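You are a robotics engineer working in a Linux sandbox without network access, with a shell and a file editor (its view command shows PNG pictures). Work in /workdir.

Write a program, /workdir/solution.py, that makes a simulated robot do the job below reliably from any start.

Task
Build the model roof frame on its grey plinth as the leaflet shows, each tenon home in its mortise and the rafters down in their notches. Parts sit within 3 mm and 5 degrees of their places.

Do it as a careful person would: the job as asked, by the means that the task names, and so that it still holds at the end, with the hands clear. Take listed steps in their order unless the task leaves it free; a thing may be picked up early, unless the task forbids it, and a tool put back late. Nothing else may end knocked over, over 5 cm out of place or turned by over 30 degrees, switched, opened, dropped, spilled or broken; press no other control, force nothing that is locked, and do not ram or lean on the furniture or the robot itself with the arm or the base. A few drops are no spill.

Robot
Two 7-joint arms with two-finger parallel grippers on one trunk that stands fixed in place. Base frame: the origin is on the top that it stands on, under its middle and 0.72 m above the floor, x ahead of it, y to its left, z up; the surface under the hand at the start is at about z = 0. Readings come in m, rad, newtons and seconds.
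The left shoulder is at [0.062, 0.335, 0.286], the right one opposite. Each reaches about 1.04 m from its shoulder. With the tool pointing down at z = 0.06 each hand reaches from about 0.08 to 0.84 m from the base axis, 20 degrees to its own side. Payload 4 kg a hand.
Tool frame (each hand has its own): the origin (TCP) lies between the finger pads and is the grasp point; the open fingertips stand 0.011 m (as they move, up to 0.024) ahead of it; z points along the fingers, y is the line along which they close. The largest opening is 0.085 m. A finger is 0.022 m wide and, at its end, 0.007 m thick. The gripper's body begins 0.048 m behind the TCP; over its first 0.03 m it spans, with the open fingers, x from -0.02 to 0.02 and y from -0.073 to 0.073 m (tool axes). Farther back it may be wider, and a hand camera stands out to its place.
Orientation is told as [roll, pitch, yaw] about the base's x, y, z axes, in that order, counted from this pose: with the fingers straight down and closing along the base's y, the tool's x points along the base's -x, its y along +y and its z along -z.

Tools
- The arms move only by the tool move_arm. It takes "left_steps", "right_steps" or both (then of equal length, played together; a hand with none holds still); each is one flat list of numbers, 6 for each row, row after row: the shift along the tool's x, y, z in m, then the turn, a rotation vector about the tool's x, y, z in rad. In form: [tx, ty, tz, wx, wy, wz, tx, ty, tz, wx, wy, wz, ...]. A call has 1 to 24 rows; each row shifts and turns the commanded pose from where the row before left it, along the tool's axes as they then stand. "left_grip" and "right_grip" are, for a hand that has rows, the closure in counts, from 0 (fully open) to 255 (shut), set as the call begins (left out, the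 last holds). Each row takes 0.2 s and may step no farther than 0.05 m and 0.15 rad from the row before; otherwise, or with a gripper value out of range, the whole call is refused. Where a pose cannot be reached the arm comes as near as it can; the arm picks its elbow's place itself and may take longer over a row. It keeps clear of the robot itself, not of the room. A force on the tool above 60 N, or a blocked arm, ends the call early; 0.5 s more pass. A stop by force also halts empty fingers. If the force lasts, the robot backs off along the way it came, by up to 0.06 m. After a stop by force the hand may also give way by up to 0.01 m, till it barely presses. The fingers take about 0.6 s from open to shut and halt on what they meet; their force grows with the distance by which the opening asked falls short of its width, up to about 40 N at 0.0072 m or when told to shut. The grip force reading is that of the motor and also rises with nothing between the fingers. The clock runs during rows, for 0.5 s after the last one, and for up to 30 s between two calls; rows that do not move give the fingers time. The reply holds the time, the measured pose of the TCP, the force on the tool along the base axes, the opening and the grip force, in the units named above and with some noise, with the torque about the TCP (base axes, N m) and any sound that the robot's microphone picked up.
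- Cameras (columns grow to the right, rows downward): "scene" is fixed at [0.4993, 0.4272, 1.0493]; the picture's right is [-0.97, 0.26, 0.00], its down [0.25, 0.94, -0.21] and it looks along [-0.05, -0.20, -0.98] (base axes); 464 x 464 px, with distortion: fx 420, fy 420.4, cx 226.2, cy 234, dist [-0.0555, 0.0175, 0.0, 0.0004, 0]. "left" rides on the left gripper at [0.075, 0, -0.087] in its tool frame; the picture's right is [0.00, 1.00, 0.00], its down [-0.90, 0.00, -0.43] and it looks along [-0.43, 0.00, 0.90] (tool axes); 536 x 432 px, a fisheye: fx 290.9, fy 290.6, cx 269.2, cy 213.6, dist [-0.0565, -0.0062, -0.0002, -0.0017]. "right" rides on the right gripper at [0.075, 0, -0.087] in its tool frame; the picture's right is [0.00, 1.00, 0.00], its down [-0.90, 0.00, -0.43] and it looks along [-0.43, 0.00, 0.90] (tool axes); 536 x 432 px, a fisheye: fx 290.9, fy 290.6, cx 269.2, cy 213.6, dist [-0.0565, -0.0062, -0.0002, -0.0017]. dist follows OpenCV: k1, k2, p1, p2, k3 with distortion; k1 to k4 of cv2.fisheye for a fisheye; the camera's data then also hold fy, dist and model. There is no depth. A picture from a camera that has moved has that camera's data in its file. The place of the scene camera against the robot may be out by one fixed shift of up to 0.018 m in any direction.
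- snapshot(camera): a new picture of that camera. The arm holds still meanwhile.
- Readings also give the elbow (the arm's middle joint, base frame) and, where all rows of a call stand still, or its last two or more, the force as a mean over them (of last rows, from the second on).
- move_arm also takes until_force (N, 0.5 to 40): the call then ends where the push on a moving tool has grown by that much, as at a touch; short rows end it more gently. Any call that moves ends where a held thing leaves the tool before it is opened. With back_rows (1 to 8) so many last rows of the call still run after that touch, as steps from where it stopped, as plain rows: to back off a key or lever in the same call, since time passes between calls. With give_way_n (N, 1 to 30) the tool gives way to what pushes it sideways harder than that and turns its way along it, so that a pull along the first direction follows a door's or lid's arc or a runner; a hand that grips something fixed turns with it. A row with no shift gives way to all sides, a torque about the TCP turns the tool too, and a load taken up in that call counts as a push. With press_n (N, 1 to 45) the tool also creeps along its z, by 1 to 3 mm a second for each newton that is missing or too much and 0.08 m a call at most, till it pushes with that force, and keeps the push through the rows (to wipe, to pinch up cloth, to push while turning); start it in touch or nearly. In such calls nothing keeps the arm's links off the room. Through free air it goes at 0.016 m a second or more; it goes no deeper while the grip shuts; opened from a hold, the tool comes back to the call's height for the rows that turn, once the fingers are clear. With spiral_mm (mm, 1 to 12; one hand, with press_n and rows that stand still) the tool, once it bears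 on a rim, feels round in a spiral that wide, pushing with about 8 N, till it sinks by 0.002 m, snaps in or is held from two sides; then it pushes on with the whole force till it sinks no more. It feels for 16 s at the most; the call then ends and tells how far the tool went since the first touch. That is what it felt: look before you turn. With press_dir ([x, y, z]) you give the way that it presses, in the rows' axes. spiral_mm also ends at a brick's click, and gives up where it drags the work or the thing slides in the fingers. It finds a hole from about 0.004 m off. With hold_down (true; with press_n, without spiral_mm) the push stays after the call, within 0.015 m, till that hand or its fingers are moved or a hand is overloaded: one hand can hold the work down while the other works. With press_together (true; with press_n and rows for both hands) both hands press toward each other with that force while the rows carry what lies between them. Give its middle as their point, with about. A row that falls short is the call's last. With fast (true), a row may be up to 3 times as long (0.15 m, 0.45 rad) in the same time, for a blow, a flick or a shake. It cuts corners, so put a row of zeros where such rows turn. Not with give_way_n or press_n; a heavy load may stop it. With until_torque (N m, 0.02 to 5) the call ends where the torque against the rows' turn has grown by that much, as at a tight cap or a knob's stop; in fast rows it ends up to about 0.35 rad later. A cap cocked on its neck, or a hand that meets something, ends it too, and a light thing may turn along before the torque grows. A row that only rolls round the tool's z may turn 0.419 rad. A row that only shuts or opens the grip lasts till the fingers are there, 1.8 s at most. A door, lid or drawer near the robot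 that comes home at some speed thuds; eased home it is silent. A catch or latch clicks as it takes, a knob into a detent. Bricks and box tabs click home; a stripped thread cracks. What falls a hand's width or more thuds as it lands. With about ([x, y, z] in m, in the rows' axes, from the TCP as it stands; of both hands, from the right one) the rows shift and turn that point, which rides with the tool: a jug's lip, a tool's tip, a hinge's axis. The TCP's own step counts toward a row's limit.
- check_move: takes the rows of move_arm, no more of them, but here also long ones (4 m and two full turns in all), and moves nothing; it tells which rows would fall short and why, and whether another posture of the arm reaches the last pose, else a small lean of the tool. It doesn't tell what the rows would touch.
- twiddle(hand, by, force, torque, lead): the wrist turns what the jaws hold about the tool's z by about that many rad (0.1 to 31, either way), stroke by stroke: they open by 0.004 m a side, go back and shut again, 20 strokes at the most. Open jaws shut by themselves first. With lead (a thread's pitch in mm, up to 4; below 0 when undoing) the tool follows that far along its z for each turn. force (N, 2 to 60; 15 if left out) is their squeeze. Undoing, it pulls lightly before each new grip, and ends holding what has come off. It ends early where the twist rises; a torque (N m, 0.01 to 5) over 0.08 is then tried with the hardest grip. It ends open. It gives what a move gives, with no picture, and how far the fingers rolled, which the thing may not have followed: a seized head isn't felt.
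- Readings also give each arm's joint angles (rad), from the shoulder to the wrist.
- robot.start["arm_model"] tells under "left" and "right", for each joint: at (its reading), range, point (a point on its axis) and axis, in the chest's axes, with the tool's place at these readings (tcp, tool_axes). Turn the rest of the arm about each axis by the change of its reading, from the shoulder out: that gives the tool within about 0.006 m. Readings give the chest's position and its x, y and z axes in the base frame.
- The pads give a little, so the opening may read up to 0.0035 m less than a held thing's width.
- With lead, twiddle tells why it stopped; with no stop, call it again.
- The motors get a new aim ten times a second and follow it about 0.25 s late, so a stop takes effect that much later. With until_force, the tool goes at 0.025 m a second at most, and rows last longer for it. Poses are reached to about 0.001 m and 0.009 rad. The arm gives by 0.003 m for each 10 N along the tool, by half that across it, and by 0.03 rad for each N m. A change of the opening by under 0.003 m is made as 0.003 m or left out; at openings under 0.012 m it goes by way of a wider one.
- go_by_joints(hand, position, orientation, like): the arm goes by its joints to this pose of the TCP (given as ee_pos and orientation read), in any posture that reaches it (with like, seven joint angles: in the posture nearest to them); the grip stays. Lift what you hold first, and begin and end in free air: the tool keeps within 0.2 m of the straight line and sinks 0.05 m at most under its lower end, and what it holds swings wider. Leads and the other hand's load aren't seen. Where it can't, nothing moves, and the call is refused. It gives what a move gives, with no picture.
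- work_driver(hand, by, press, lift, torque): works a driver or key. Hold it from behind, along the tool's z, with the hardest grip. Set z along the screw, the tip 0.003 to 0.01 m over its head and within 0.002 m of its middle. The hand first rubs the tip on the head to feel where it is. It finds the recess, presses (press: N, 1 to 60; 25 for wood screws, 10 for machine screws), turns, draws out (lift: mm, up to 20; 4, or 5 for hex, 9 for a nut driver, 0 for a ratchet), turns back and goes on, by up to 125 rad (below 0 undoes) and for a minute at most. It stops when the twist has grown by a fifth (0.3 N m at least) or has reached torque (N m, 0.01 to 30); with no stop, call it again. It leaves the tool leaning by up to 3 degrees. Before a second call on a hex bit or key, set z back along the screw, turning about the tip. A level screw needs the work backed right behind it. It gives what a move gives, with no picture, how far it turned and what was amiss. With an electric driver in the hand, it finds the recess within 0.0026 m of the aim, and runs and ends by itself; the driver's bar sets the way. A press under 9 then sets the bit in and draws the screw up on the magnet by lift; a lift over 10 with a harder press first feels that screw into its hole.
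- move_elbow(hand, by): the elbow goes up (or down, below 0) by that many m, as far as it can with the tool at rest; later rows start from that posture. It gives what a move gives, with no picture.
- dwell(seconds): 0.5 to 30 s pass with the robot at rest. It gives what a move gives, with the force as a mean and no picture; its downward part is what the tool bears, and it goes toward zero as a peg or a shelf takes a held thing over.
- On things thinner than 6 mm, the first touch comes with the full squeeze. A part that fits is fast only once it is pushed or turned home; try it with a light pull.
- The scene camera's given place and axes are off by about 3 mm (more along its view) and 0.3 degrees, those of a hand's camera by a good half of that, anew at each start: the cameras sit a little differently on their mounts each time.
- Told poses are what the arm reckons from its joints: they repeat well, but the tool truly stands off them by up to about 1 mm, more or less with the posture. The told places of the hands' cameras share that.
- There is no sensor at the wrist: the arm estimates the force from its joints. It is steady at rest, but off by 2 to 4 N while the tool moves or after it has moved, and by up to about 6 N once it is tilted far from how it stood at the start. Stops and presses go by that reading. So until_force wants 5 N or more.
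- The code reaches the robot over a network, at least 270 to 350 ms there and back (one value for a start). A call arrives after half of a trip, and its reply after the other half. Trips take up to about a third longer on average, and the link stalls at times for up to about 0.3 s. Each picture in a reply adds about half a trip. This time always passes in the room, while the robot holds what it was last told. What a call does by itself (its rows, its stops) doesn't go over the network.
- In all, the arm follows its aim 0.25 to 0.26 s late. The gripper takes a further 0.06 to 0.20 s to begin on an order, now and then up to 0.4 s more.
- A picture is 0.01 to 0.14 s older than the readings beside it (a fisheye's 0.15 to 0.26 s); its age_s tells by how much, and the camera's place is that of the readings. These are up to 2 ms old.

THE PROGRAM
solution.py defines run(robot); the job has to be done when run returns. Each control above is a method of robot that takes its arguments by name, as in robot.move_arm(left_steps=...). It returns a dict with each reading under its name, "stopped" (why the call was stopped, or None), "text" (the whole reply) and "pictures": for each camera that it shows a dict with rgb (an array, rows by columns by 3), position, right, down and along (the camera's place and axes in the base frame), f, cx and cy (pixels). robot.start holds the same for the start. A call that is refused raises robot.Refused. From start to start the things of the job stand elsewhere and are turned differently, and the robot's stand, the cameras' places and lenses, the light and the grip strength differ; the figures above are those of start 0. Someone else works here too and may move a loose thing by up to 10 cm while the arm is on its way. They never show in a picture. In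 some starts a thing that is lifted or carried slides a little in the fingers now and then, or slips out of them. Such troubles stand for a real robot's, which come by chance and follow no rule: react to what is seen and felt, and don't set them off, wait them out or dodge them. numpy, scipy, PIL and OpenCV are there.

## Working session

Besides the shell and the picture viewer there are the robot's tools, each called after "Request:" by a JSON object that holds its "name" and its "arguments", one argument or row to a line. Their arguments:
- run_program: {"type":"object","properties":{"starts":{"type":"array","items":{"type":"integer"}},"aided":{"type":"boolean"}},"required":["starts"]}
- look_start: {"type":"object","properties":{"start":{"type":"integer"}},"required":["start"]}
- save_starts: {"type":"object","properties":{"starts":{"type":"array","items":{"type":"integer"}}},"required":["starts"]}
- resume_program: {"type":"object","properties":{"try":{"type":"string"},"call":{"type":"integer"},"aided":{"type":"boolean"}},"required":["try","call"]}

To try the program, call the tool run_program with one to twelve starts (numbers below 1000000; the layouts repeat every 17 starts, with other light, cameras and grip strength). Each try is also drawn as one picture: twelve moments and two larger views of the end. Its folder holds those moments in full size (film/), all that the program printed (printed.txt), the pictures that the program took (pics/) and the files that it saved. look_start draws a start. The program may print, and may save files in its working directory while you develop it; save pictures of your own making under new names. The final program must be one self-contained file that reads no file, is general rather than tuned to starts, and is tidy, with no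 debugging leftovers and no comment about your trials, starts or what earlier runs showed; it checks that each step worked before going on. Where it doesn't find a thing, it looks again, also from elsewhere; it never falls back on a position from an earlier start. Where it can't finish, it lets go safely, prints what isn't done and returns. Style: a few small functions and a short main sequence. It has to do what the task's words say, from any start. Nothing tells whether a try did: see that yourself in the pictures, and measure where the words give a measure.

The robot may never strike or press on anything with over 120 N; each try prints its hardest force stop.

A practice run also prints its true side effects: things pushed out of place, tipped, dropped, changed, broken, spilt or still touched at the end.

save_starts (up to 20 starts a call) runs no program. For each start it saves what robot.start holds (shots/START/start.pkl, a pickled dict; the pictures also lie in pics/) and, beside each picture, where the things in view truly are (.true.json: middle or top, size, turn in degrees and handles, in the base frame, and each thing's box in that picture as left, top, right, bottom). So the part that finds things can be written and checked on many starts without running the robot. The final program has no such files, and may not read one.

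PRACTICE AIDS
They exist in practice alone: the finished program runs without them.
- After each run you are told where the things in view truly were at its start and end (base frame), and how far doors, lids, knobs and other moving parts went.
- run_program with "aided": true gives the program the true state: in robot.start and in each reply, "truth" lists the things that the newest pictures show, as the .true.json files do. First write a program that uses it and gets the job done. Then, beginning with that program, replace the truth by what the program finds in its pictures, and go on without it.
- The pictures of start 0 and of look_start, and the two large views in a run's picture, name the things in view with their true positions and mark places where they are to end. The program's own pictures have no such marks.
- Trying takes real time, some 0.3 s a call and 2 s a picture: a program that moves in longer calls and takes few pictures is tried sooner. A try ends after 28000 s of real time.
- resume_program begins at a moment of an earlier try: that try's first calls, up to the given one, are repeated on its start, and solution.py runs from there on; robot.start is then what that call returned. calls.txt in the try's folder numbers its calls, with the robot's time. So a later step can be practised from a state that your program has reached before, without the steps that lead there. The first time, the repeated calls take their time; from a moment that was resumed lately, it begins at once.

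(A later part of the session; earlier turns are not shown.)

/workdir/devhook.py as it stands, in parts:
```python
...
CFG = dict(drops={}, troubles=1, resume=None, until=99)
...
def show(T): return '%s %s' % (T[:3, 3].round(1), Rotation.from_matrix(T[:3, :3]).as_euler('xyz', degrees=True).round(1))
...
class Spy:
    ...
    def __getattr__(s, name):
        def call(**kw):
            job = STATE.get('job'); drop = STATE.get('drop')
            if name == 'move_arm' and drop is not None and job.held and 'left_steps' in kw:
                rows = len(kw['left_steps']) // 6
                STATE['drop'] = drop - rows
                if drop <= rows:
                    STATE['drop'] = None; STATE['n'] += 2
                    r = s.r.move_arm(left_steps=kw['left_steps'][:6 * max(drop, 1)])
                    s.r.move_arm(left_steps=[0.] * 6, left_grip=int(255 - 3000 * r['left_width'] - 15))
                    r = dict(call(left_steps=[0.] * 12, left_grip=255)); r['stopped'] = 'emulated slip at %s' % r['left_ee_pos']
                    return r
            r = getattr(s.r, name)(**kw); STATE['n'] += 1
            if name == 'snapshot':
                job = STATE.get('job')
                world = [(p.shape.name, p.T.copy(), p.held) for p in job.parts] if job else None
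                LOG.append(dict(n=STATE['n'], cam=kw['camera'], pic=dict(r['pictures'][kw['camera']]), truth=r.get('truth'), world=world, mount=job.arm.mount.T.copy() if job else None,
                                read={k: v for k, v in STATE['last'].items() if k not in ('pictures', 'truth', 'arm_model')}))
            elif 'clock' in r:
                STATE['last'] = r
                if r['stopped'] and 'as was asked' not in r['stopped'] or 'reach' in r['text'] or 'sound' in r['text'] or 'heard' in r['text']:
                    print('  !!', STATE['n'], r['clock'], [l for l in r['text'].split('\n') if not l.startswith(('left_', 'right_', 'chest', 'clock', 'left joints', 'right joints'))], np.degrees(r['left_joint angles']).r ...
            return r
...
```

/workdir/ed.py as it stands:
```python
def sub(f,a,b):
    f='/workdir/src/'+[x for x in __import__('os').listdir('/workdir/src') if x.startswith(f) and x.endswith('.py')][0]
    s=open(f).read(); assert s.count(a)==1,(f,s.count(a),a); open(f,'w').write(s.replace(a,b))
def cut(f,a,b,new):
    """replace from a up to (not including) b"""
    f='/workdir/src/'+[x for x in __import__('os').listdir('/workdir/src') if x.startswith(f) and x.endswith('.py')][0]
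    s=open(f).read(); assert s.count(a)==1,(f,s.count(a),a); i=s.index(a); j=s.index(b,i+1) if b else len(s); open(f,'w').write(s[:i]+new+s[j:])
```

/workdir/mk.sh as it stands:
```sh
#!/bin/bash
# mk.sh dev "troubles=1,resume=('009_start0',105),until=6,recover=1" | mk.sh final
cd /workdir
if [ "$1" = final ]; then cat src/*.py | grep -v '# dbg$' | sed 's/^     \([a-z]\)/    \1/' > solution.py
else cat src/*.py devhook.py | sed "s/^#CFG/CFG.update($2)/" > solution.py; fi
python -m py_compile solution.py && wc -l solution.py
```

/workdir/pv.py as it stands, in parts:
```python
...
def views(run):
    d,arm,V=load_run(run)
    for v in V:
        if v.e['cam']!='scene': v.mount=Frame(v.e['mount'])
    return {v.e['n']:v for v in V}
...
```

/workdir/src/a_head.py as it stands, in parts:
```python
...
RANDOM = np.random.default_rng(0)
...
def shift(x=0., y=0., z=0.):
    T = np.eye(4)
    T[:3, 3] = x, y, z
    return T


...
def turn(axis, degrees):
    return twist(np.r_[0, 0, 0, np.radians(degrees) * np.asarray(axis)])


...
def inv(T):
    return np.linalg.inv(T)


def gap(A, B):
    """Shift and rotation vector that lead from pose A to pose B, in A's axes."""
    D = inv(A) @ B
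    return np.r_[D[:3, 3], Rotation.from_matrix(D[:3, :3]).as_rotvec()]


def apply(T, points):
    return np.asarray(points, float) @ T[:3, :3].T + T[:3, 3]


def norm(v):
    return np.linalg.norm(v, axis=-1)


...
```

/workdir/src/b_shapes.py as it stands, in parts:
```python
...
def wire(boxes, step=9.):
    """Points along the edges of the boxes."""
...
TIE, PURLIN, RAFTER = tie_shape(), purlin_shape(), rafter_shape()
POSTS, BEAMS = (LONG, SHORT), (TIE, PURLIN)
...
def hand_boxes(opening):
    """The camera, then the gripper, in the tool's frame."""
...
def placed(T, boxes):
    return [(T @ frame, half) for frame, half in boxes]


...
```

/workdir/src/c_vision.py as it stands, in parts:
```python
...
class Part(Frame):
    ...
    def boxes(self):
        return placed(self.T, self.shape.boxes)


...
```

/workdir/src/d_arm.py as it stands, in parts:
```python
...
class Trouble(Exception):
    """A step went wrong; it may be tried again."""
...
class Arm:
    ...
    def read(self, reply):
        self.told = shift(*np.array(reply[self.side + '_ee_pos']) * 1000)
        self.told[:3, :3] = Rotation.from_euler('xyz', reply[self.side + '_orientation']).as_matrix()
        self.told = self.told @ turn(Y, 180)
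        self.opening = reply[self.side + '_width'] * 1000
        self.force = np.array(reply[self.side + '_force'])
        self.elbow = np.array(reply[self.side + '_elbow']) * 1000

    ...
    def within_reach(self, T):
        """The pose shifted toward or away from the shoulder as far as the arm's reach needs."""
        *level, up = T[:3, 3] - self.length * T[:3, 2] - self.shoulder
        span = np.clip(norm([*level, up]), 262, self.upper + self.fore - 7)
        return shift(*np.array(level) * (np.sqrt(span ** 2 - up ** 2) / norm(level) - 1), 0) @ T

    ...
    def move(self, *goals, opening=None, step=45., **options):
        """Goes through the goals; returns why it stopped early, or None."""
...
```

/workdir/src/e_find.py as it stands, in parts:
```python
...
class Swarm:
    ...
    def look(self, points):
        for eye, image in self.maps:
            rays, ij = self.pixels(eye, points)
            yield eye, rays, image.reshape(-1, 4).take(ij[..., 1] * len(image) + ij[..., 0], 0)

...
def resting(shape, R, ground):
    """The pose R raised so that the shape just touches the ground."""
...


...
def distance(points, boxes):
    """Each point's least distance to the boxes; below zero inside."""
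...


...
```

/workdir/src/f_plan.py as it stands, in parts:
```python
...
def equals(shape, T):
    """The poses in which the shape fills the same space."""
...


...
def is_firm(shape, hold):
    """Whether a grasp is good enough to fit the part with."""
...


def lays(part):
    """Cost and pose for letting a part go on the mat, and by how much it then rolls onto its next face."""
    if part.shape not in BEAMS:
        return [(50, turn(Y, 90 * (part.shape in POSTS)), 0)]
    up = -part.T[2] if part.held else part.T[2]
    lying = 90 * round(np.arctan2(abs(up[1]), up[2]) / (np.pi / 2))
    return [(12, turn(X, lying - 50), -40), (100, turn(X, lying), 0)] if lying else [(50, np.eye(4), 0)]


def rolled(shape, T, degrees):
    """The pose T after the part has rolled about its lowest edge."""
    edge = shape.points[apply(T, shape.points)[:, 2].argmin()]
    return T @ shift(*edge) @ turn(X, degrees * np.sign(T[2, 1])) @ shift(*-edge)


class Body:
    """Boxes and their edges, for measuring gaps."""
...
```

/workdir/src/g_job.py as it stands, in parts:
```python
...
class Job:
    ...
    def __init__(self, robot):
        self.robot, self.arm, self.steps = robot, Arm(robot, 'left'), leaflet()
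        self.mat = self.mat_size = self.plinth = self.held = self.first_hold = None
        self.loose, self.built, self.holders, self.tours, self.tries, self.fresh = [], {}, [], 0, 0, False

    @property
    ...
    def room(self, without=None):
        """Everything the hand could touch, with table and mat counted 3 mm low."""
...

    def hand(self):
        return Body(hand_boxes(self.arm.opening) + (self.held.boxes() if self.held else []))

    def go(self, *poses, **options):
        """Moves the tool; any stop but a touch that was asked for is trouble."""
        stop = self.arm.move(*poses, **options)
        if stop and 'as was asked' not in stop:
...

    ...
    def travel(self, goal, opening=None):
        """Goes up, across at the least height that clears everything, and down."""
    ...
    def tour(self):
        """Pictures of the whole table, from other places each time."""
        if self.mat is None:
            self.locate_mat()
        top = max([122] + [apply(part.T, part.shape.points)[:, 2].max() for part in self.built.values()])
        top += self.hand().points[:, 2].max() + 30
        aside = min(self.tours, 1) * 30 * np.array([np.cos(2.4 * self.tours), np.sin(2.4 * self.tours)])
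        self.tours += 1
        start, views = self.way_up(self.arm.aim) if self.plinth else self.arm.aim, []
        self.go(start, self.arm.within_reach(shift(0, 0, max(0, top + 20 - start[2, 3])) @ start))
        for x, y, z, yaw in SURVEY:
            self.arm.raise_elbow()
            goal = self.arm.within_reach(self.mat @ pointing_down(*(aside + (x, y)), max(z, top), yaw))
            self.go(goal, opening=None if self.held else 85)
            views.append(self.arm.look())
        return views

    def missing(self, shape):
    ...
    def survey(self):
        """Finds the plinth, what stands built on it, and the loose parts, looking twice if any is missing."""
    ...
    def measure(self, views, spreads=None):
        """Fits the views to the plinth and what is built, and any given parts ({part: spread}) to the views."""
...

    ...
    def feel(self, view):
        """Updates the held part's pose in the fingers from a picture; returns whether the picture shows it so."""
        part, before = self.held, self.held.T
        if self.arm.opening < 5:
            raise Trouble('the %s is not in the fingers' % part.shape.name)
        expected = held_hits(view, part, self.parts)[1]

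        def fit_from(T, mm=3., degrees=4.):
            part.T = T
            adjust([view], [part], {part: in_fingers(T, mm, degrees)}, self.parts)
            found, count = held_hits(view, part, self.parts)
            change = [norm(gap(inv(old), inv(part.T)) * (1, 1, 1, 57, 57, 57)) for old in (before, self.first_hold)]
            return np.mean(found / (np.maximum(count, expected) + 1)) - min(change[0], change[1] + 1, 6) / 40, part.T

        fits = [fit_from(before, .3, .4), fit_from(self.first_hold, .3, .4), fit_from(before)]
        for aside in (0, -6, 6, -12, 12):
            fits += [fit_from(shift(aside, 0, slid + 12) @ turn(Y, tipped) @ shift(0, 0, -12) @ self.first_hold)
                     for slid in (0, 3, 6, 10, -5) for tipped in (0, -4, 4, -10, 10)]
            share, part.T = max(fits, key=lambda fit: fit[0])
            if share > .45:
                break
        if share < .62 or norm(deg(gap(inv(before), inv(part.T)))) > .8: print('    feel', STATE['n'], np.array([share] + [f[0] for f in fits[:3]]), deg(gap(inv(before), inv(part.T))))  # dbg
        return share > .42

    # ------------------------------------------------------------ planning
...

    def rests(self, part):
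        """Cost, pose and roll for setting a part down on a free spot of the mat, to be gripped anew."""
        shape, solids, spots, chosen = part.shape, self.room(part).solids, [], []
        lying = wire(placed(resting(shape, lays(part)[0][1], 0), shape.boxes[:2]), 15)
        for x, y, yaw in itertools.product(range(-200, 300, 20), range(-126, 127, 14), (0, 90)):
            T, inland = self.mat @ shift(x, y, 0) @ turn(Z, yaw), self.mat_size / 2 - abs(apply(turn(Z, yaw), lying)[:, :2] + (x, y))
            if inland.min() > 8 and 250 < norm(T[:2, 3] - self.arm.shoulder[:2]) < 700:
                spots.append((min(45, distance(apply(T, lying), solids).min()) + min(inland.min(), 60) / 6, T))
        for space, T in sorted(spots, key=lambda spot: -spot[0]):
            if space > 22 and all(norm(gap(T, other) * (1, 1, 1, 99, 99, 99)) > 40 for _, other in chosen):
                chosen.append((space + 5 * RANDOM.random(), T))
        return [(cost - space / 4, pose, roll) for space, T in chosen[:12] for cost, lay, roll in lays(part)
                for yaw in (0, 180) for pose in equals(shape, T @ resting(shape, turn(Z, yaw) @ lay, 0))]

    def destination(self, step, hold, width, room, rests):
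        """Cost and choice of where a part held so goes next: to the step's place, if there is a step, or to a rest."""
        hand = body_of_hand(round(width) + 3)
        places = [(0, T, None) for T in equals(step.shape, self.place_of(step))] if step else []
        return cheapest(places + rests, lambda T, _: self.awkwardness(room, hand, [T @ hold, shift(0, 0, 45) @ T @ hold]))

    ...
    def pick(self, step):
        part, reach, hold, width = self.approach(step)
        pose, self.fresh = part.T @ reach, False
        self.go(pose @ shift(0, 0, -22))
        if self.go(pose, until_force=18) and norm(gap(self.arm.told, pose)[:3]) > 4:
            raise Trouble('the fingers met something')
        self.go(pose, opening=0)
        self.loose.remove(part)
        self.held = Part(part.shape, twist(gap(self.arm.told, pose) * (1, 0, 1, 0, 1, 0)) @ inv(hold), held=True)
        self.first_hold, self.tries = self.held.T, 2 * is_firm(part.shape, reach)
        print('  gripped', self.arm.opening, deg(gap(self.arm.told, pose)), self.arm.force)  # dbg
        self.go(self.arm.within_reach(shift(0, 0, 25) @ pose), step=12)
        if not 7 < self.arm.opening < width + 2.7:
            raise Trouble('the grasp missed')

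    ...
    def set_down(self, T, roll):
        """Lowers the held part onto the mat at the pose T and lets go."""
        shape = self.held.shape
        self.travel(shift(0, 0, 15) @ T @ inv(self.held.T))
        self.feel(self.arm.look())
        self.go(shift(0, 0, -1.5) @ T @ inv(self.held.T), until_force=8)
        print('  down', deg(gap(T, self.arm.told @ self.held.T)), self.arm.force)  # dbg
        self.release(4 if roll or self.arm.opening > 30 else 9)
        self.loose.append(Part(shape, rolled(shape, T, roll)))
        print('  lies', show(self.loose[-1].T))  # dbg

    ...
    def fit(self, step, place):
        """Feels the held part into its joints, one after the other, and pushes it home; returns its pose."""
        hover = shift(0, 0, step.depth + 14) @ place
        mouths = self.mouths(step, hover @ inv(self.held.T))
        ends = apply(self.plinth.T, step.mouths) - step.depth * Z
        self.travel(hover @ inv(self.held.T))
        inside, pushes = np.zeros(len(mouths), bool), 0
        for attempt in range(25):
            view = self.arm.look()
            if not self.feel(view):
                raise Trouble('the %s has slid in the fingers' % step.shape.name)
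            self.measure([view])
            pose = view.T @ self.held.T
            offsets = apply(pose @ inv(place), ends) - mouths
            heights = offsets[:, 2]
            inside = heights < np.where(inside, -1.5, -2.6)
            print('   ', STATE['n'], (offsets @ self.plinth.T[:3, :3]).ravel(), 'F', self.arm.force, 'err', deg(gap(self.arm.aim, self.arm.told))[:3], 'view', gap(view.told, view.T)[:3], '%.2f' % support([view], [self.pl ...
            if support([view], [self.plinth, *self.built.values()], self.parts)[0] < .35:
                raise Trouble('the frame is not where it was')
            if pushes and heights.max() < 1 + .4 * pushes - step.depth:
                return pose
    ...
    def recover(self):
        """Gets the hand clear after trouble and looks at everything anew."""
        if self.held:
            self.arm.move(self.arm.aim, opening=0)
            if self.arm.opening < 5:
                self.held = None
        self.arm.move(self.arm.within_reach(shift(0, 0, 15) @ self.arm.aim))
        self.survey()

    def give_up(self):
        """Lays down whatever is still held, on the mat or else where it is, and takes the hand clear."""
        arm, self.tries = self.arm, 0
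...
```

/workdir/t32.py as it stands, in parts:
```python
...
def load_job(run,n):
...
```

```bash
cd /workdir; ls runs | tail -20; for r in 018_start21 018_start23; do echo == $r; cut -c1-220 runs/$r/debug.txt | head -60; done
```

```text
012_start16
012_start2
013_start22
013_start26
014_start18
014_start29
014_start30
014_start33
015_start34
015_start39
016_start20
016_start28
016_start31
016_start35
017_start24
017_start25
017_start37
017_start52
018_start21
018_start23
== 018_start21
  seated long post 0.19 [ 0.32 -0.72 -0.23 -1.22  0.18 -0.15]
  seated long post 0.11 [ 0.15 -0.32 -0.08  0.3   0.49 -0.03]
  seated long post 0.17 [-0.52 -0.47  0.06 -0.01 -1.22  0.35]
  seated long post 0.16 [-0.85 -0.2  -0.11 -0.06  1.45 -0.7 ]
survey 20 0 r0.83(302,155,67,t0) r0.79(256,158,67,t0) l0.76(286,286,67,t1) l0.71(190,290,67,t1) l0.70(238,288,66,t0) n0.92(703,239,17,t0) n0.86(887,149,8,t0) n0.83(740,187,17,t1) t0.90(587,327,17,t0) t0.73(420,371,9,t90)
STEP 0 long post call 20 clock 32.8 real 108
  pick [286.6 286.   67.3] [ 0.1  0.8 -3.4] cost 2.0 [ 3.1 -0.  30.2] [  0. -10. 180.] 18 5.5
  hover 0.64 [-0.07 -0.1   0.05 -0.1  -0.05  0.22]
  gripped 18.1 [-0.07  0.07  0.51  0.02 -0.08  0.02] [ 0.9 -0.8  0. ]
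    feel 27 [0.67 0.63 0.63 0.67] [ 1.23 -0.25  0.03 -0.15 -1.25 -0.03]
  destination 0.0 [573.9 225.8  76.6] [ 0.1 -0.  -2.8] hold [ 4.5  0.2 30.5] [   0.1  -11.2 -180. ]
    29 [-0.3  -0.07 12.46] F [0.5 0.3 0.3] err [-0.02  0.05  0.96] view [ 0.05 -0.05  0.14] 0.90
    31 [-0.41  0.4  -5.31] F [0.1 0.4 0.9] err [-0.41 -0.16  0.51] view [ 0.21 -0.32  0.27] 0.90
    33 [ -0.02   0.28 -10.6 ] F [-0.9  0.6  5.4] err [-0.38 -0.27 -1.36] view [-0.05 -0.34  0.31] 0.86
  seated long post 0.83 [-0.04  0.05 -0.27  0.15 -0.23  0.15]
STEP 1 long post call 36 clock 87.2 real 164
  pick [288.6 334.1  66.6] [ -0.6   0.2 -93.8] cost 0.0 [-0.   0.  30.5] [ 0. -0.  0.] 18 12
  hover 0.63 [-0.16  0.19  0.    0.26 -0.28 -0.16]
  gripped 18.1 [ 0.45 -0.02  0.83  0.46 -0.08  0.19] [1.  0.9 0.6]
  destination 0.0 [568.6 115.9  76.4] [-0.  -0.1 87.2] hold [ 0.1 -0.3 31. ] [-0.   0.4  0.1]
Trouble: emulated slip at [0.289, 0.3342, 0.1369]
STEP 1 long post call 46 clock 105.8 real 187
  seated long post 0.20 [ 0.61  0.61  0.23 -0.23  0.63 -0.16]
  seated long post 0.14 [-0.41 -1.27 -0.29 -1.14 -0.24 -0.81]
  seated long post 0.22 [ 0.56 -0.7  -0.64 -0.5   0.26 -0.7 ]
  seated long post 0.78 [ 0.44  0.29 -0.17  0.09  0.02  0.47]
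survey 65 1 r0.82(211,160,67,t0) r0.80(303,155,67,t0) r0.79(257,158,67,t0) r0.70(164,162,67,t0) l0.72(238,288,66,t1) n0.92(702,239,17,t0) n0.87(740,188,17,t0) n0.86(886,150,8,t1) t0.91(587,327,17,t1) t0.84(420,371,8,t92)
STEP 1 long post call 65 clock 132.9 real 277
    feel 66 [0.51 0.49 0.39 0.51] [ 0.52  0.17 -0.55 -0.43 -0.13  0.09]
  destination 0.0 [568.6 116.1  76.5] [ 0.  -0.1 87.2] hold [-0.4 -0.1 31.6] [ 0.4  0.3 -0. ]
    feel 68 [0.29 0.1  0.15 0.11] [-10.28  -0.16  -5.53   0.19  -5.49  -0.01]
Trouble: the long post has slid in the fingers
STEP 1 long post call 68 clock 170.2 real 319
  elbow 44.47356136244491 [ -2.  46. -57.  62.  36.  89.  47.]
  elbow 6.373561362444889 [ 11.  37. -24.  63.  14.  83.  61.] [-0.25  0.03  0.49  0.15 -0.07  0.05]
  seated long post 0.20 [ 0.26 -0.92 -0.19 -1.69  0.37  0.13]
  seated long post 0.14 [-0.73 -0.3   0.66 -0.01  0.4  -0.49]
  seated long post 0.13 [ 0.32 -0.77 -0.24 -0.43 -1.12 -0.25]
  seated long post 0.83 [ 0.24  0.06 -0.01  0.16  0.09  0.56]
survey 88 1 r0.86(256,157,67,t0) r0.84(303,155,67,t0) r0.79(165,161,67,t0) r0.79(210,160,67,t0) l0.80(190,290,67,t0) l0.77(238,288,66,t0) n0.93(740,187,17,t1) n0.92(702,239,17,t0) n0.88(886,150,7,t1) t0.85(587,327,16,t1)
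STEP 1 long post call 88 clock 208.4 real 401
    feel 89 [0.37 0.17 0.23 0.14] [-4.23  0.04 12.41 -0.09 10.89 -0.05]
Trouble: the long post cannot be brought anywhere as it is held
STEP 1 long post call 89 clock 208.4 real 421
  seated long post 0.20 [-0.24 -1.17  0.37 -1.01  0.25  0.59]
  seated long post 0.12 [ 0.36 -0.24 -0.09 -0.    0.   -0.3 ]
  seated long post 0.18 [-0.25  0.34  0.25 -0.34 -1.72 -0.13]
  seated long post 0.82 [-0.02 -0.03 -0.71  0.01 -0.04  1.39]
survey 108 1 r0.82(302,156,67,t0) r0.82(257,158,67,t0) r0.80(210,160,67,t0) l0.76(189,290,66,t0) l0.71(238,288,66,t1) n0.93(740,187,16,t0) n0.92(702,239,16,t1) n0.87(887,149,7,t1) t0.93(587,327,17,t1) t0.83(420,371,8,t92
STEP 1 long post call 108 clock 253.4 real 523
    feel 109 [0.46 0.43 0.31 0.43] [-0.45 -0.   -0.08 -0.07 -0.52  0.03]
Trouble: the long post cannot be brought anywhere as it is held
STEP 1 long post call 109 clock 253.4 real 561
  elbow 37.288670634373034 [ -4.  52. -51.  50.  38.  92.  50.]
  elbow 7.688670634373125 [  5.  46. -23.  50.  16.  86.  61.] [-0.27 -0.49 -0.3   0.07 -0.15 -0.13]
  seated long post 0.28 [-0.16 -2.2   0.34 -1.52  0.23  0.43]
  seated long post 0.17 [-0.14  0.78 -0.23  0.73  0.47  0.97]
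  seated long post 0.22 [ 0.1  -1.84  0.33 -2.06 -0.77 -0.14]
  seated long post 0.79 [ 0.21 -0.01 -0.45  0.08 -0.08  1.08]
survey 129 1 r0.82(302,155,67,t0) r0.81(256,158,66,t0) r0.79(210,160,67,t0) r0.76(164,162,67,t0) l0.76(190,290,67,t0) l0.73(238,288,68,t0) n0.90(702,239,17,t0) n0.88(886,150,8,t1) n0.86(740,187,17,t0) t0.85(586,327,17,t0
== 018_start23
  seated long post 0.25 [-0.47 -0.13 -0.58 -1.63 -0.38 -0.09]
  seated long post 0.20 [-0.76 -0.09 -0.47 -0.48  0.9   0.08]
  seated long post 0.16 [ 0.26 -0.77  0.07 -2.36 -1.09  0.21]
  seated long post 0.16 [-0.16 -0.47  1.59 -0.72  0.88  0.6 ]
survey 20 0 r0.78(346,157,67,t0) r0.78(300,157,68,t0) n0.94(713,156,16,t0) n0.91(855,169,15,t0) n0.88(782,210,16,t1) t0.91(619,322,17,t0) t0.86(544,384,10,t90) r0.75(255,157,68,t1) l0.72(324,334,68,t1) l0.70(228,286,68,t
STEP 0 long post call 20 clock 31.9 real 136
  pick [324.1 286.5  68. ] [ 0.   0.7 -0.9] cost 0.0 [-0.  -0.  30.5] [ 0. -0. 90.] 18 5.5
  hover 0.74 [ 0.65  0.51  0.33 -0.09 -0.7   0.11]
  gripped 18.0 [ 0.05 -0.36 -0.14  0.17 -0.03  0.07] [-0.5  1.3  3.1]
  destination 0.0 [614.1 240.6  76.1] [-0.1  0.2 -0.1] hold [-0.   0.4 30.4] [ 0.3 -0.  90. ]
    29 [-0.53 -0.45 15.31] F [-2.2  1.7  0.1] err [ 0.21  0.06 -0.9 ] view [0.08 0.63 0.07] 1.00
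    31 [ 0.5  -0.69 -4.09] F [-2.2  1.4  0.3] err [ 0.43 -0.1  -0.33] view [0.26 0.59 0.1 ] 1.00
    33 [ 0.2   0.02 -9.2 ] F [-1.3  0.6  3.1] err [ 0.07  0.2  -1.89] view [0.17 0.41 0.26] 1.00
  seated long post 0.93 [-0.1   0.01  0.84 -0.31 -0.21 -0.33]
STEP 1 long post call 36 clock 88.8 real 198
  pick [324.3 334.4  68.5] [ 0.4 -0.5 88.7] cost 2.0 [-0.  -3.1 30.2] [  0. -10.  90.] 18 12
  hover 0.71 [-0.26  0.53 -0.19  0.06  0.42  0.49]
  gripped 18.0 [ 0.01  0.21 -0.19  0.25 -0.09  0.01] [-0.9 -1.5  1. ]
  destination 0.0 [613.9 130.6  76.4] [-0.1  0.2 -0.1] hold [ 0.1 -3.3 29.9] [  0.2 -10.   90. ]
Trouble: emulated slip at [0.327, 0.3336, 0.1383]
STEP 1 long post call 46 clock 107.3 real 224
  seated long post 0.25 [ 0.2  -2.04  0.26 -1.87 -0.69 -0.27]
  seated long post 0.16 [-0.19 -1.54  0.28 -2.24 -0.23 -0.1 ]
  seated long post 0.28 [ 0.53 -0.59  2.22 -1.51 -0.61 -0.01]
  seated long post 0.81 [ 0.2   0.1   0.3   0.1   0.03 -0.06]
survey 65 1 r0.81(346,156,67,t0) r0.78(300,156,67,t0) r0.77(254,156,67,t0) r0.77(208,156,66,t0) l0.74(275,285,67,t0) l0.72(227,285,67,t0) n0.94(713,155,17,t1) n0.89(782,209,16,t1) n0.86(855,168,17,t1) t0.90(619,321,17,t1
STEP 1 long post call 65 clock 138.7 real 303
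    feel 66 [0.36 0.27 0.27 0.23] [ -4.32   0.08 -11.6    0.05   0.6    0.02]
Trouble: the long post cannot be brought anywhere as it is held
STEP 1 long post call 66 clock 138.7 real 337
  seated long post 0.16 [-0.    0.08 -0.37 -0.77  0.19 -0.1 ]
  seated long post 0.16 [ 0.33 -0.81  0.52 -0.75 -0.03  0.4 ]
  seated long post 0.21 [ 0.06 -1.71  1.2  -2.11 -0.6   0.17]
  seated long post 0.81 [ 0.03 -0.21  0.37  0.08  0.01 -0.38]
survey 85 1 r0.84(301,157,67,t0) r0.79(255,157,67,t0) r0.78(209,157,67,t0) r0.78(347,157,67,t0) l0.78(227,286,67,t0) l0.73(275,286,67,t0) n0.93(713,156,17,t1) n0.92(782,210,17,t2) n0.87(855,169,17,t1) t0.92(619,322,16,t1
STEP 1 long post call 85 clock 201.6 real 410
    feel 86 [0.45 0.43 0.23 0.42] [ 2.93  0.11  8.74 -0.04  0.4   0.03]
  destination 0.0 [614.2 130.5  76.9] [-0.1 -0.1 -0. ] hold [-0.1 -2.5 33. ] [ 0.2 -9.  89.9]
    feel 88 [0.27 0.25 0.04 0.24] [-10.13  -0.13  -1.04   0.18 -10.21  -0.16]
Trouble: the long post has slid in the fingers
STEP 1 long post call 88 clock 225.5 real 446
  elbow 29.97134632346365 [  8.  51. -48.  47.  42.  99.  49.]
  elbow 8.97134632346365 [ 14.  47. -27.  47.  27.  95.  57.] [ 0.21 -0.49 -0.07  0.04 -0.08  0.21]
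  seated long post 0.22 [-0.34 -1.42  0.44 -2.67  0.3   0.09]
  seated long post 0.12 [ 0.44 -0.02 -0.81  0.44  0.29  0.06]
  seated long post 0.25 [ 0.67 -0.34  0.6  -0.95 -1.52 -0.28]
  seated long post 0.86 [-0.15  0.21  0.26  0.14  0.03  0.01]
survey 108 1 r0.79(300,157,67,t0) r0.78(346,157,67,t0) r0.78(254,157,67,t0) r0.74(207,157,66,t1) l0.77(227,286,67,t1) l0.76(275,286,66,t1) n0.93(713,156,16,t1) n0.92(782,210,16,t2) n0.86(855,169,16,t1) t0.91(619,322,16,t
STEP 1 long post call 108 clock 263.9 real 538
    feel 109 [0.38 0.35 0.13 0.38] [-0.38 -0.53  0.92 -0.28  0.87  0.01]
Trouble: the long post cannot be brought anywhere as it is held
STEP 1 long post call 109 clock 263.9 real 564
  seated long post 0.25 [ 0.48 -1.64 -0.02 -2.04 -0.26  0.09]
  seated long post 0.13 [ 0.74  0.02  0.52 -1.6  -1.01 -0.63]
  seated long post 0.23 [-0.4  -1.18  1.14 -2.5  -0.01 -0.18]
  seated long post 0.83 [ 0.27 -0.15  0.11  0.12 -0.    0.63]
survey 128 1 r0.81(347,157,67,t0) r0.79(255,157,68,t0) r0.78(301,157,67,t0) r0.78(209,157,67,t0) l0.78(276,286,67,t0) l0.76(228,286,67,t0) n0.94(713,156,17,t1) n0.92(782,210,17,t1) n0.89(855,169,16,t1) t0.93(619,322,17,t
STEP 1 long post call 128 clock 313.4 real 637
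    feel 129 [0.29 0.29 0.11 0.29] [ 0.02 -0.07 -0.03 -0.11  0.02 -0.01]
Trouble: the long post cannot be brought anywhere as it is held
```

```bash
cd /workdir; cat t31.py t32.py tr.py ed.py dev.py
```

```text
from t9 import *
import dev,io,contextlib; dev.STATE={"n":0}
NAME={'long post':'long model post','short post':'short model post','tie beam':'model tie beam','notched beam':'notched model beam','rafter pair':'model rafter pair'}
def things(e):
    t=e['truth']
    if not t: return []
    th=t['things'] if isinstance(t,dict) and 'things' in t else t
    if isinstance(th,dict): th=[x for v in th.values() for x in (v['things'] if isinstance(v,dict) else v)]
    return th
if __name__=='__main__':
  for run in sys.argv[1:]:
    d,arm,V=load_run(run); job=Job(Fake(d['start'])); cur=None; E=[]; S=[]
    for v in V:
        if not v.e['world']: continue
        W=world(v)
        if not W or not W[-1].held: cur=None; continue
        arm.mount.T=v.e['mount']; job.arm.opening=v.e['read']['left_width']*1000
        if cur is None: cur=W[-1]; job.first_hold=cur.T
        job.plinth,job.loose,job.held=W[0],W[1:-1],cur
        o=io.StringIO()
        try:
            with contextlib.redirect_stdout(o): job.feel(v)
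        except Trouble as t: print(run,v.e['n'],t)
        c=v.pose_of(cur)[:3,3]; T=[x for x in things(v.e) if x['name']==NAME[cur.shape.name]]
        if not T: continue
        x=min(T,key=lambda x:norm(np.array(x['centre'])*1000-c)); err=(c-np.array(x['centre'])*1000)@v.T[:3,:3]
        tilt=np.degrees(np.arccos(v.pose_of(cur)[2,2]))
        E.append(norm(err))
        if norm(err)>2.6 or abs(tilt-x['tilt'])>3: print(run,v.e['n'],cur.shape.name,err,'tilt %.0f'%tilt,x['tilt'],o.getvalue().strip()[:90])
    print(run,len(E),'mean err %.2f'%np.mean(E))
from t9 import *
import dev; dev.STATE={"n":0}
def load_job(run,n):
    d=pickle.load(open(f'runs/{run}/saves.pkl','rb')); s=d['saves'][n]; job=Job(Fake(d['start'])); un=lambda p:p and Part(SH[p[0]],p[1],p[2])
    job.arm.read(s['last']); job.arm.aim=s['aim']; job.arm.mount.T=s['mount']; job.arm.mount.white=s['white']
    job.mat,job.mat_size,job.plinth,job.held,job.holders=s['mat'],s['mat_size'],un(s['plinth']),un(s['held']),s['holders']
    job.first_hold=s['first_hold']; job.tries=s.get('tries',2); job.built={job.steps[i]:un(p) for i,p in s['built']}; job.loose=[un(p) for p in s['loose']]
    return job
if __name__=='__main__':
    job=load_job('016_start20',229); room=job.room(); h=inv(job.held.T); hand=body_of_hand(21)
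    for c,T,roll in job.rests(job.held):
        P=T@h
        print('%.0f'%c,show(T),roll,'|',show(P@turn(Y,180)),'%.2f'%P[2,2],np.round(job.arm.posture(P)),np.round(job.arm.posture(shift(0,0,45)@P)),'%.1f'%(room.gap_to(hand,P)))
    job=load_job('016_start20',221); part=[p for p in job.loose if p.shape is PURLIN][0]
    for c,T,roll in job.rests(part)[::4]: print(c,show(T))
    c,(_,reach,hold,w,sl)=job.plan(job.steps[10],part); print(c,show(hold@turn(Y,180))); d=job.destination(None,hold,18,job.room(part),job.rests(part)); print(d[0],show(d[1][1]),job.arm.posture(d[1][1]@hold),job.room(part).gap_to(hand,d[1][1]@hold))
    print(job.robot.start['arm_model']['left']['range'])
import pickle,sys,numpy as np
# prints changes of truth over a run
d=pickle.load(open(f'runs/{sys.argv[1]}/log.pkl','rb')); seen=[]
for e in d['log']:
    t=e['truth']
    if not t: continue
    things=t['things'] if isinstance(t,dict) and 'things' in t else t
    if isinstance(things,dict): things=[x for v in things.values() for x in (v['things'] if isinstance(v,dict) else v)]
    for x in things:
        c=np.array(x['centre'])*1000
        if len(sys.argv)>2 and sys.argv[2] not in x['name']: continue
        if not any(n==x['name'] and np.linalg.norm(c-p)<2.5 for n,p in seen):
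            seen.append((x['name'],c))
            if e['n']>15: print(e['n'],e['read']['clock'],x['name'],c.round(),x['yaw'],x['tilt'],'tool',np.array(e['read']['left_ee_pos'])*1000)
def sub(f,a,b):
    f='/workdir/src/'+[x for x in __import__('os').listdir('/workdir/src') if x.startswith(f) and x.endswith('.py')][0]
    s=open(f).read(); assert s.count(a)==1,(f,s.count(a),a); open(f,'w').write(s.replace(a,b))
def cut(f,a,b,new):
    """replace from a up to (not including) b"""
    f='/workdir/src/'+[x for x in __import__('os').listdir('/workdir/src') if x.startswith(f) and x.endswith('.py')][0]
    s=open(f).read(); assert s.count(a)==1,(f,s.count(a),a); i=s.index(a); j=s.index(b,i+1) if b else len(s); open(f,'w').write(s[:i]+new+s[j:])
import glob,pickle,sys
for f in sorted(glob.glob('/workdir/src/*.py')): exec(compile(open(f).read(),f,'exec'))
from vlib import load,sheet,rect,grid
np.set_printoptions(precision=2,suppress=True,linewidth=170)
def told_tool(r,s='left'):
    T=shift(*np.array(r[s+'_ee_pos'])*1000); T[:3,:3]=Rotation.from_euler('xyz',r[s+'_orientation']).as_matrix()@np.diag([-1.,1,-1]); return T
def draw(view,parts,others=(),s=2,crop=None):
    im=cv2.resize(view.rgb[...,::-1].astype(np.uint8),None,fx=s,fy=s,interpolation=cv2.INTER_CUBIC)
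    for p in parts:
        idx=visible(view,p,[*parts,*others])
        if not len(idx): continue
        pts,sl,off,w=edge_terms(view,p,idx,1.5); uv=view.project(pts)
        for (u,v),o,ww in zip(uv,off,w):
            cv2.circle(im,(int(((u+.5)*s-.5)*16),int(((v+.5)*s-.5)*16)),16,(255,255,0) if ww>.2 else (255,0,255),-1,cv2.LINE_AA,4)
    if crop is not None: im=im[crop[1]*s:crop[3]*s,crop[0]*s:crop[2]*s]
    return im
def show(T): 
    return '%s %s'%(T[:3,3],Rotation.from_matrix(T[:3,:3]).as_euler('xyz',degrees=True))
def deg(g): return np.r_[g[:3],np.degrees(g[3:])]
class Fake:
    def __init__(s,start): s.start=start
def load_run(run):
    d=pickle.load(open(f'/workdir/runs/{run}/log.pkl','rb')); arm=Arm(Fake(d['start']),'left'); views=[]
    for e in d['log']:
        if e['cam']=='scene': v=View(e['pic'],np.eye(4),Frame(camera_pose(e['pic'])))
        else:
            arm.read(e['read']); v=View(e['pic'],arm.told,arm.mount,arm.opening)
        v.e=e; views.append(v)
    return d,arm,views
```

```bash
cd /workdir; grep -h '!!' runs/01[3-7]*/debug.txt | cut -c1-200 | head -20; echo; grep -h 'feel' runs/017*/debug.txt runs/016_start{28,31}/debug.txt | awk '{print $3}' | tr -d '[' | sort -n | head -12 | tr '\n' ' '; cp -r src src_bak18
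```

```text
  !! 133 224.4 ['stopped in row 3 (left hand): the held thing left the tool; the commanded pose is now the measured one'] [-6. 45. -0. 87. -1. 48.  9.] 0.0 [0.5877, 0.3731, 0.064]
  !! 93 155.9 ['stopped in row 5 (left hand): the held thing left the tool; the commanded pose is now the measured one'] [ 25.  30.  32.  94. -18.  61. -26.] 0.0 [0.5236, 0.2943, 0.1818]
  !! 144 286.4 ['stopped in row 8 (left hand): the held thing left the tool; the commanded pose is now the measured one'] [-40.  54. -26.  98. -76.  36. -41.] 0.0 [0.6957, 0.3401, 0.133]
  !! 304 648.8 ['stopped in row 19 (left hand): the held thing left the tool; the commanded pose is now the measured one'] [-12.  42. -18.  98.  18.  41. -14.] 0.0 [0.5431, 0.3336, 0.0594]
  !! 210 395.7 ['left hand out of reach, approached as far as the arm can: row 1 (row 1: joint 4 at its end (1 is at the shoulder); short by 0.011 m and 0.0 rad)'] [  8.  85. -12.   1.   6.  81.  17.]

0.16 0.2 0.42 0.46 0.56 0.58 0.61 0.64 0.67 0.67 0.68 0.7 
```

```bash
cd /workdir; grep -n 'left the tool' runs/01[3-7]*/debug.txt | cut -c1-120; grep -n -B3 -A4 -E 'feel [0-9]+ \[0\.[1-4]' runs/017*/debug.txt runs/016_start{28,31}/debug.txt | cut -c1-230
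```

```text
runs/014_start29/debug.txt:66:  !! 133 224.4 ['stopped in row 3 (left hand): the held thing left the tool; the commanded
runs/014_start29/debug.txt:67:Trouble: stopped in row 3 (left hand): the held thing left the tool; the commanded pose is
runs/014_start33/debug.txt:49:  !! 93 155.9 ['stopped in row 5 (left hand): the held thing left the tool; the commanded 
runs/014_start33/debug.txt:50:Trouble: stopped in row 5 (left hand): the held thing left the tool; the commanded pose is
runs/016_start35/debug.txt:79:  !! 144 286.4 ['stopped in row 8 (left hand): the held thing left the tool; the commanded
runs/016_start35/debug.txt:80:Trouble: stopped in row 8 (left hand): the held thing left the tool; the commanded pose is
runs/016_start35/debug.txt:174:  !! 304 648.8 ['stopped in row 19 (left hand): the held thing left the tool; the command
runs/016_start35/debug.txt:175:Trouble: stopped in row 19 (left hand): the held thing left the tool; the commanded pose 
runs/017_start37/debug.txt-127-  pick [898.3 243.   13. ] [  3.8  -1.7 115.3] cost 19.7 [49.   2.  18.7] [  8.5 -44.7 174. ] 20 12
runs/017_start37/debug.txt-128-  hover 0.84 156 [-0.28  1.17 -0.24  0.5  -0.09  0.14]
runs/017_start37/debug.txt-129-  gripped 18.4 [-0.36 -0.14 -0.13 -0.1   0.02  0.05] [-0.3 -0.7  2.2]
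runs/017_start37/debug.txt:130:    feel 226 [0.2  0.17 0.17 0.19] [ 4.51  0.21 -3.95  0.23  0.13  0.08]
runs/017_start37/debug.txt-131-  destination 39.5 [700. 218.  17.] [ 0.  0. 90.] hold [55.1 -0.2 18. ] [ -0.2 -44.9 179.9]
runs/017_start37/debug.txt-132-  elbow 21.85348306405689 [-12.  87.  -3.   9. -39.  75. -96.]
runs/017_start37/debug.txt-133-  elbow 21.85348306405689 [-12.  87.  -3.   9. -39.  75. -96.] [-0.01  0.21 -0.1   0.07 -0.02 -0.  ]
runs/017_start37/debug.txt:134:    feel 229 [0.42 0.36 0.28 0.42] [-0.77 -0.07  1.34  0.13  0.11 -0.14]
runs/017_start37/debug.txt-135-  down [-0.08 -0.29  0.08 -0.09  0.2   0.11] [-0.5  2.2  1.5]
runs/017_start37/debug.txt-136-  lies [700. 218.  17.] [ 0.  0. 90.]
runs/017_start37/debug.txt-137-STEP 10 notched beam call 232 clock 432.9 real 887
runs/017_start37/debug.txt-138-  pick [700. 218.  17.] [ 0.  0. 90.] cost 2.4 [-32.   0.  19.] [ 0. -0.  0.] 18 12
--
runs/017_start52/debug.txt-62-  pick [932.  203.7   8.6] [89.7 -0.  87.9] cost 64.2 [ 49.5  28.2 -12. ] [-125.3   30.   -54.7] 45 12
runs/017_start52/debug.txt-63-  hover 0.84 91 [-0.85 -0.12 -1.04  0.23  0.22  0.05]
runs/017_start52/debug.txt-64-  gripped 16.8 [-1.72  2.22  1.41 -0.14 -0.25 -0.42] [ 0.8 -0.7  1.6]
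runs/017_start52/debug.txt:65:    feel 115 [0.16 0.11 0.11 0.09] [ 2.31  0.45 -6.15  0.18 -4.89 -0.1 ]
runs/017_start52/debug.txt-66-  destination 8.4 [723.2 259.1  20.9] [40.   0.  89.4] hold [57.  36.4 -0.5] [-90.2   0.1 -40.4]
runs/017_start52/debug.txt:67:    feel 118 [0.46 0.44 0.05 0.46] [-0.11 -0.32 -0.94 -0.06  0.64 -0.06]
runs/017_start52/debug.txt-68-  down [ 0.3  -1.38 -0.34 -0.12  0.33  0.03] [-3.2 -2.   3.1]
runs/017_start52/debug.txt-69-  lies [716.  259.1  17. ] [ 0.   0.  89.4]
runs/017_start52/debug.txt-70-STEP 5 tie beam call 121 clock 252.3 real 518
runs/017_start52/debug.txt-71-  pick [716.  259.1  17. ] [ 0.   0.  89.4] cost 8.7 [43.7  0.  21. ] [ 0. 15.  0.] 18 5.5
```

```bash
cd /workdir; cat > e1.py <<'EOF'
from ed import *
cut('f','def lays(part):','def rolled','''def lays(part):
    """Cost and pose for letting a part go on the mat, and by how much it then rolls onto its next face."""
    if part.shape in POSTS:
        return [(50, turn(Y, 90), 0), (100, np.eye(4), 0)]
    if part.shape is RAFTER:
        return [(50, np.eye(4), 0), (100, turn(X, 90), 0)]
    up = -part.T[2] if part.held else part.T[2]
    lying = 90 * round(np.arctan2(abs(up[1]), up[2]) / (np.pi / 2))
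    return [(12, turn(X, lying - 50), -40), (100, turn(X, lying), 0)] if lying else [(50, np.eye(4), 0)]


''')
cut('g','    def rests(self, part):','    def destination','''    def free_spots(self, part, lay):
        """Room and pose of the freest spots of the mat, for a part turned so."""
        solids, spots, chosen = self.room(part).solids, [], []
        for yaw in range(0, 360, 90):
            T = resting(part.shape, turn(Z, yaw) @ lay, 0)
            points = wire(placed(T, part.shape.boxes[:2]), 15)
            for x, y in itertools.product(range(-200, 300, 20), range(-126, 127, 14)):
                spot, inland = self.mat @ shift(x, y), (self.mat_size / 2 - abs(points[:, :2] + (x, y))).min()
                if inland > 8 and 250 < norm(spot[:2, 3] - self.arm.shoulder[:2]) < 700:
                    spots.append((min(45, distance(apply(spot, points), solids).min()) + min(inland, 60) / 6, spot @ T))
        for space, T in sorted(spots, key=lambda spot: -spot[0]):
            if space > 22 and len(chosen) < 24 and all(norm(gap(T, other) * (1, 1, 1, 99, 99, 99)) > 40 for _, other in chosen):
                chosen.append((space + 5 * RANDOM.random(), T))
        return chosen

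    def rests(self, part):
        """Cost, pose and roll for setting a part down on the mat, to be gripped anew."""
        return [(cost - space / 4, pose, roll) for cost, lay, roll in lays(part)
                for space, T in self.free_spots(part, lay) for pose in equals(part.shape, T)]

''')
sub('g','''        self.loose, self.built, self.holders, self.tours, self.tries, self.fresh = [], {}, [], 0, 0, False
''','''        self.loose, self.built, self.holders = [], {}, []
        self.tours = self.tries = self.doubt = self.fresh = 0
''')
cut('g','    def hand(self):','    def go(','''    def hand(self):
        """The hand and its load, which counts as hanging lower too while its pose is in doubt."""
        load = self.held.boxes() if self.held else []
        return Body(hand_boxes(self.arm.opening) + load + placed(shift(*-self.doubt * self.arm.aim[2, :3]), load))

''')
sub('g','for slid in (0, 3, 6, 10, -5)','for slid in (0, 3, 6, 10, 14, -5)')
sub('g','''        return share > .42
''','''        known = share > .42 and not (part.shape in POSTS and self.arm.opening < 14)
        part.T, self.doubt = (part.T, 0) if known else (self.first_hold, 45)
        return known

    def watch_load(self):
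        """A picture that shows how the part lies in the fingers."""
        view = self.arm.look()
        if not self.feel(view):
            raise Trouble('the %s has slid in the fingers' % self.held.shape.name)
        return view
''')
sub('g','''            views.append(self.arm.look())
            self.feel(views[-1])
''','''            views.append(self.watch_load())
''')
sub('g','''            view = self.arm.look()
            if not self.feel(view):
                raise Trouble('the %s has slid in the fingers' % step.shape.name)
            self.measure([view])
''','''            view = self.watch_load()
            self.measure([view])
''')
sub('g','self.travel(shift(0, 0, 15) @ T @ inv(self.held.T))','self.travel(shift(0, 0, 15 + self.doubt) @ T @ inv(self.held.T))')
sub('g','''        self.first_hold, self.tries = self.held.T, 2 * is_firm(part.shape, reach)
''','''        self.first_hold, self.tries, self.doubt = self.held.T, 2 * is_firm(part.shape, reach), 0
''')
sub('g','''        self.arm.move(self.arm.within_reach(shift(0, 0, 15) @ self.arm.aim))
        self.survey()
''','''        self.arm.move(self.arm.within_reach(shift(0, 0, 15) @ self.arm.aim))
        if self.held:
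            self.feel(self.arm.look())
        self.survey()
''')
s=open('devhook.py').read()
s=s.replace('''s.r.move_arm(left_steps=[0.] * 6, left_grip=int(255 - 3000 * r['left_width'] - 15))''','''s.r.move_arm(left_steps=[0.] * (6 if CFG.get('brief') else 12), left_grip=max(0, int(255 - 3000 * r['left_width'] - (15 if CFG.get('brief') else 36))))''')
open('devhook.py','w').write(s)
EOF
python e1.py; cat > t37.py <<'EOF'
from t32 import *
import time
job=load_job('018_start21',46); t=time.time(); job.held.T=job.first_hold
R=job.rests(job.held); print(len(R),time.time()-t)
c,ch=job.destination(None,inv(job.held.T),10,job.room(),R); print(c,show(ch[1]),time.time()-t)
job=load_job('016_start20',229); t=time.time(); R=job.rests(job.held); print(len(R),time.time()-t)
c,ch=job.destination(None,inv(job.held.T),18,job.room(),R); print(c,show(ch[1]),time.time()-t)
job=load_job('017_start52',20)
for p in job.loose[:1]+job.loose[-3:]:
    t=time.time(); R=job.rests(p); print(p.shape.name,len(R),time.time()-t)
EOF
python t37.py
```

```text
192 0.999345064163208
87.44500428793141 [362.59 313.44  64.5 ] [  0.     0.   176.92] 1.0292305946350098
24 0.47916650772094727
40.246409057291594 [621.64 324.3   17.  ] [  0.     0.   179.42] 0.6419742107391357
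rafter pair 30 0.951854944229126
short post 376 0.7973155975341797
rafter pair 26 0.9274303913116455
long post 184 0.8265845775604248
```

```bash
cd /workdir; ./mk.sh dev "troubles=6,resume=('018_start21',46),recover=1,until=4,drops={2:9}"
```

```text
1544 solution.py
```

Request:
{"name": "resume_program", "arguments": {
  "try": "018_start21",
  "call": 46,
  "aided": true
}}

```text
start 21: the program ran to its end; ended at 430 s after 133 calls; force stops 0; side effects: none; picture: runs/019_start21/film.png
truly, at the start (base frame, m): model plinth middle [0.487, 0.175, 0.02], turned 177.0 degrees; long model post middle [0.287, 0.286, 0.067], turned 177.0 degrees; long model post middle [0.239, 0.288, 0.067], turned 177.0 degrees; long model post middle [0.191, 0.291, 0.067], turned 177.0 degrees; long model post middle [0.289, 0.334, 0.067], turned 177.0 degrees; model tie beam middle [0.587, 0.327, 0.017], turned -86.0 degrees; short model post middle [0.241, 0.336, 0.048], turned 177.0 degrees; model tie beam middle [0.421, 0.371, 0.009], turned -93.0 degrees; short model post middle [0.193, 0.339, 0.048], turned 177.0 degrees; notched model beam middle [0.703, 0.24, 0.017], turned 90.0 degrees; notched model beam middle [0.74, 0.188, 0.017], turned -93.0 degrees; notched model beam middle [0.887, 0.15, 0.008], turned 68.0 degrees; model rafter pair middle [0.303, 0.156, 0.067], turned 177.0 degrees; model rafter pair middle [0.257, 0.158, 0.067], turned 177.0 degrees; model rafter pair middle [0.212, 0.161, 0.067], turned 177.0 degrees; model rafter pair middle [0.166, 0.163, 0.067], turned 177.0 degrees
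truly, at the end (base frame, m): model plinth middle [0.487, 0.175, 0.02], turned 177.0 degrees; long model post middle [0.574, 0.226, 0.076], turned 178.0 degrees; long model post middle [0.405, 0.235, 0.076], turned -93.0 degrees; long model post middle [0.399, 0.125, 0.076], turned 87.0 degrees; long model post middle [0.569, 0.116, 0.076], turned -2.0 degrees; model tie beam middle [0.587, 0.327, 0.017], turned -86.0 degrees; short model post middle [0.241, 0.336, 0.048], turned 177.0 degrees; model tie beam middle [0.421, 0.371, 0.009], turned -93.0 degrees; short model post middle [0.193, 0.339, 0.048], turned 177.0 degrees; notched model beam middle [0.703, 0.24, 0.017], turned 90.0 degrees; notched model beam middle [0.741, 0.188, 0.017], turned -93.0 degrees; notched model beam middle [0.887, 0.15, 0.008], turned 68.0 degrees; model rafter pair middle [0.303, 0.156, 0.067], turned 177.0 degrees; model rafter pair middle [0.257, 0.158, 0.067], turned 177.0 degrees; model rafter pair middle [0.212, 0.161, 0.067], turned 177.0 degrees; model rafter pair middle [0.166, 0.163, 0.067], turned 177.0 degrees
Trouble: emulated slip at [0.4118, 0.2336, 0.1382]
aborted
real 732 cpu 147 calls 179 pics 51
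```

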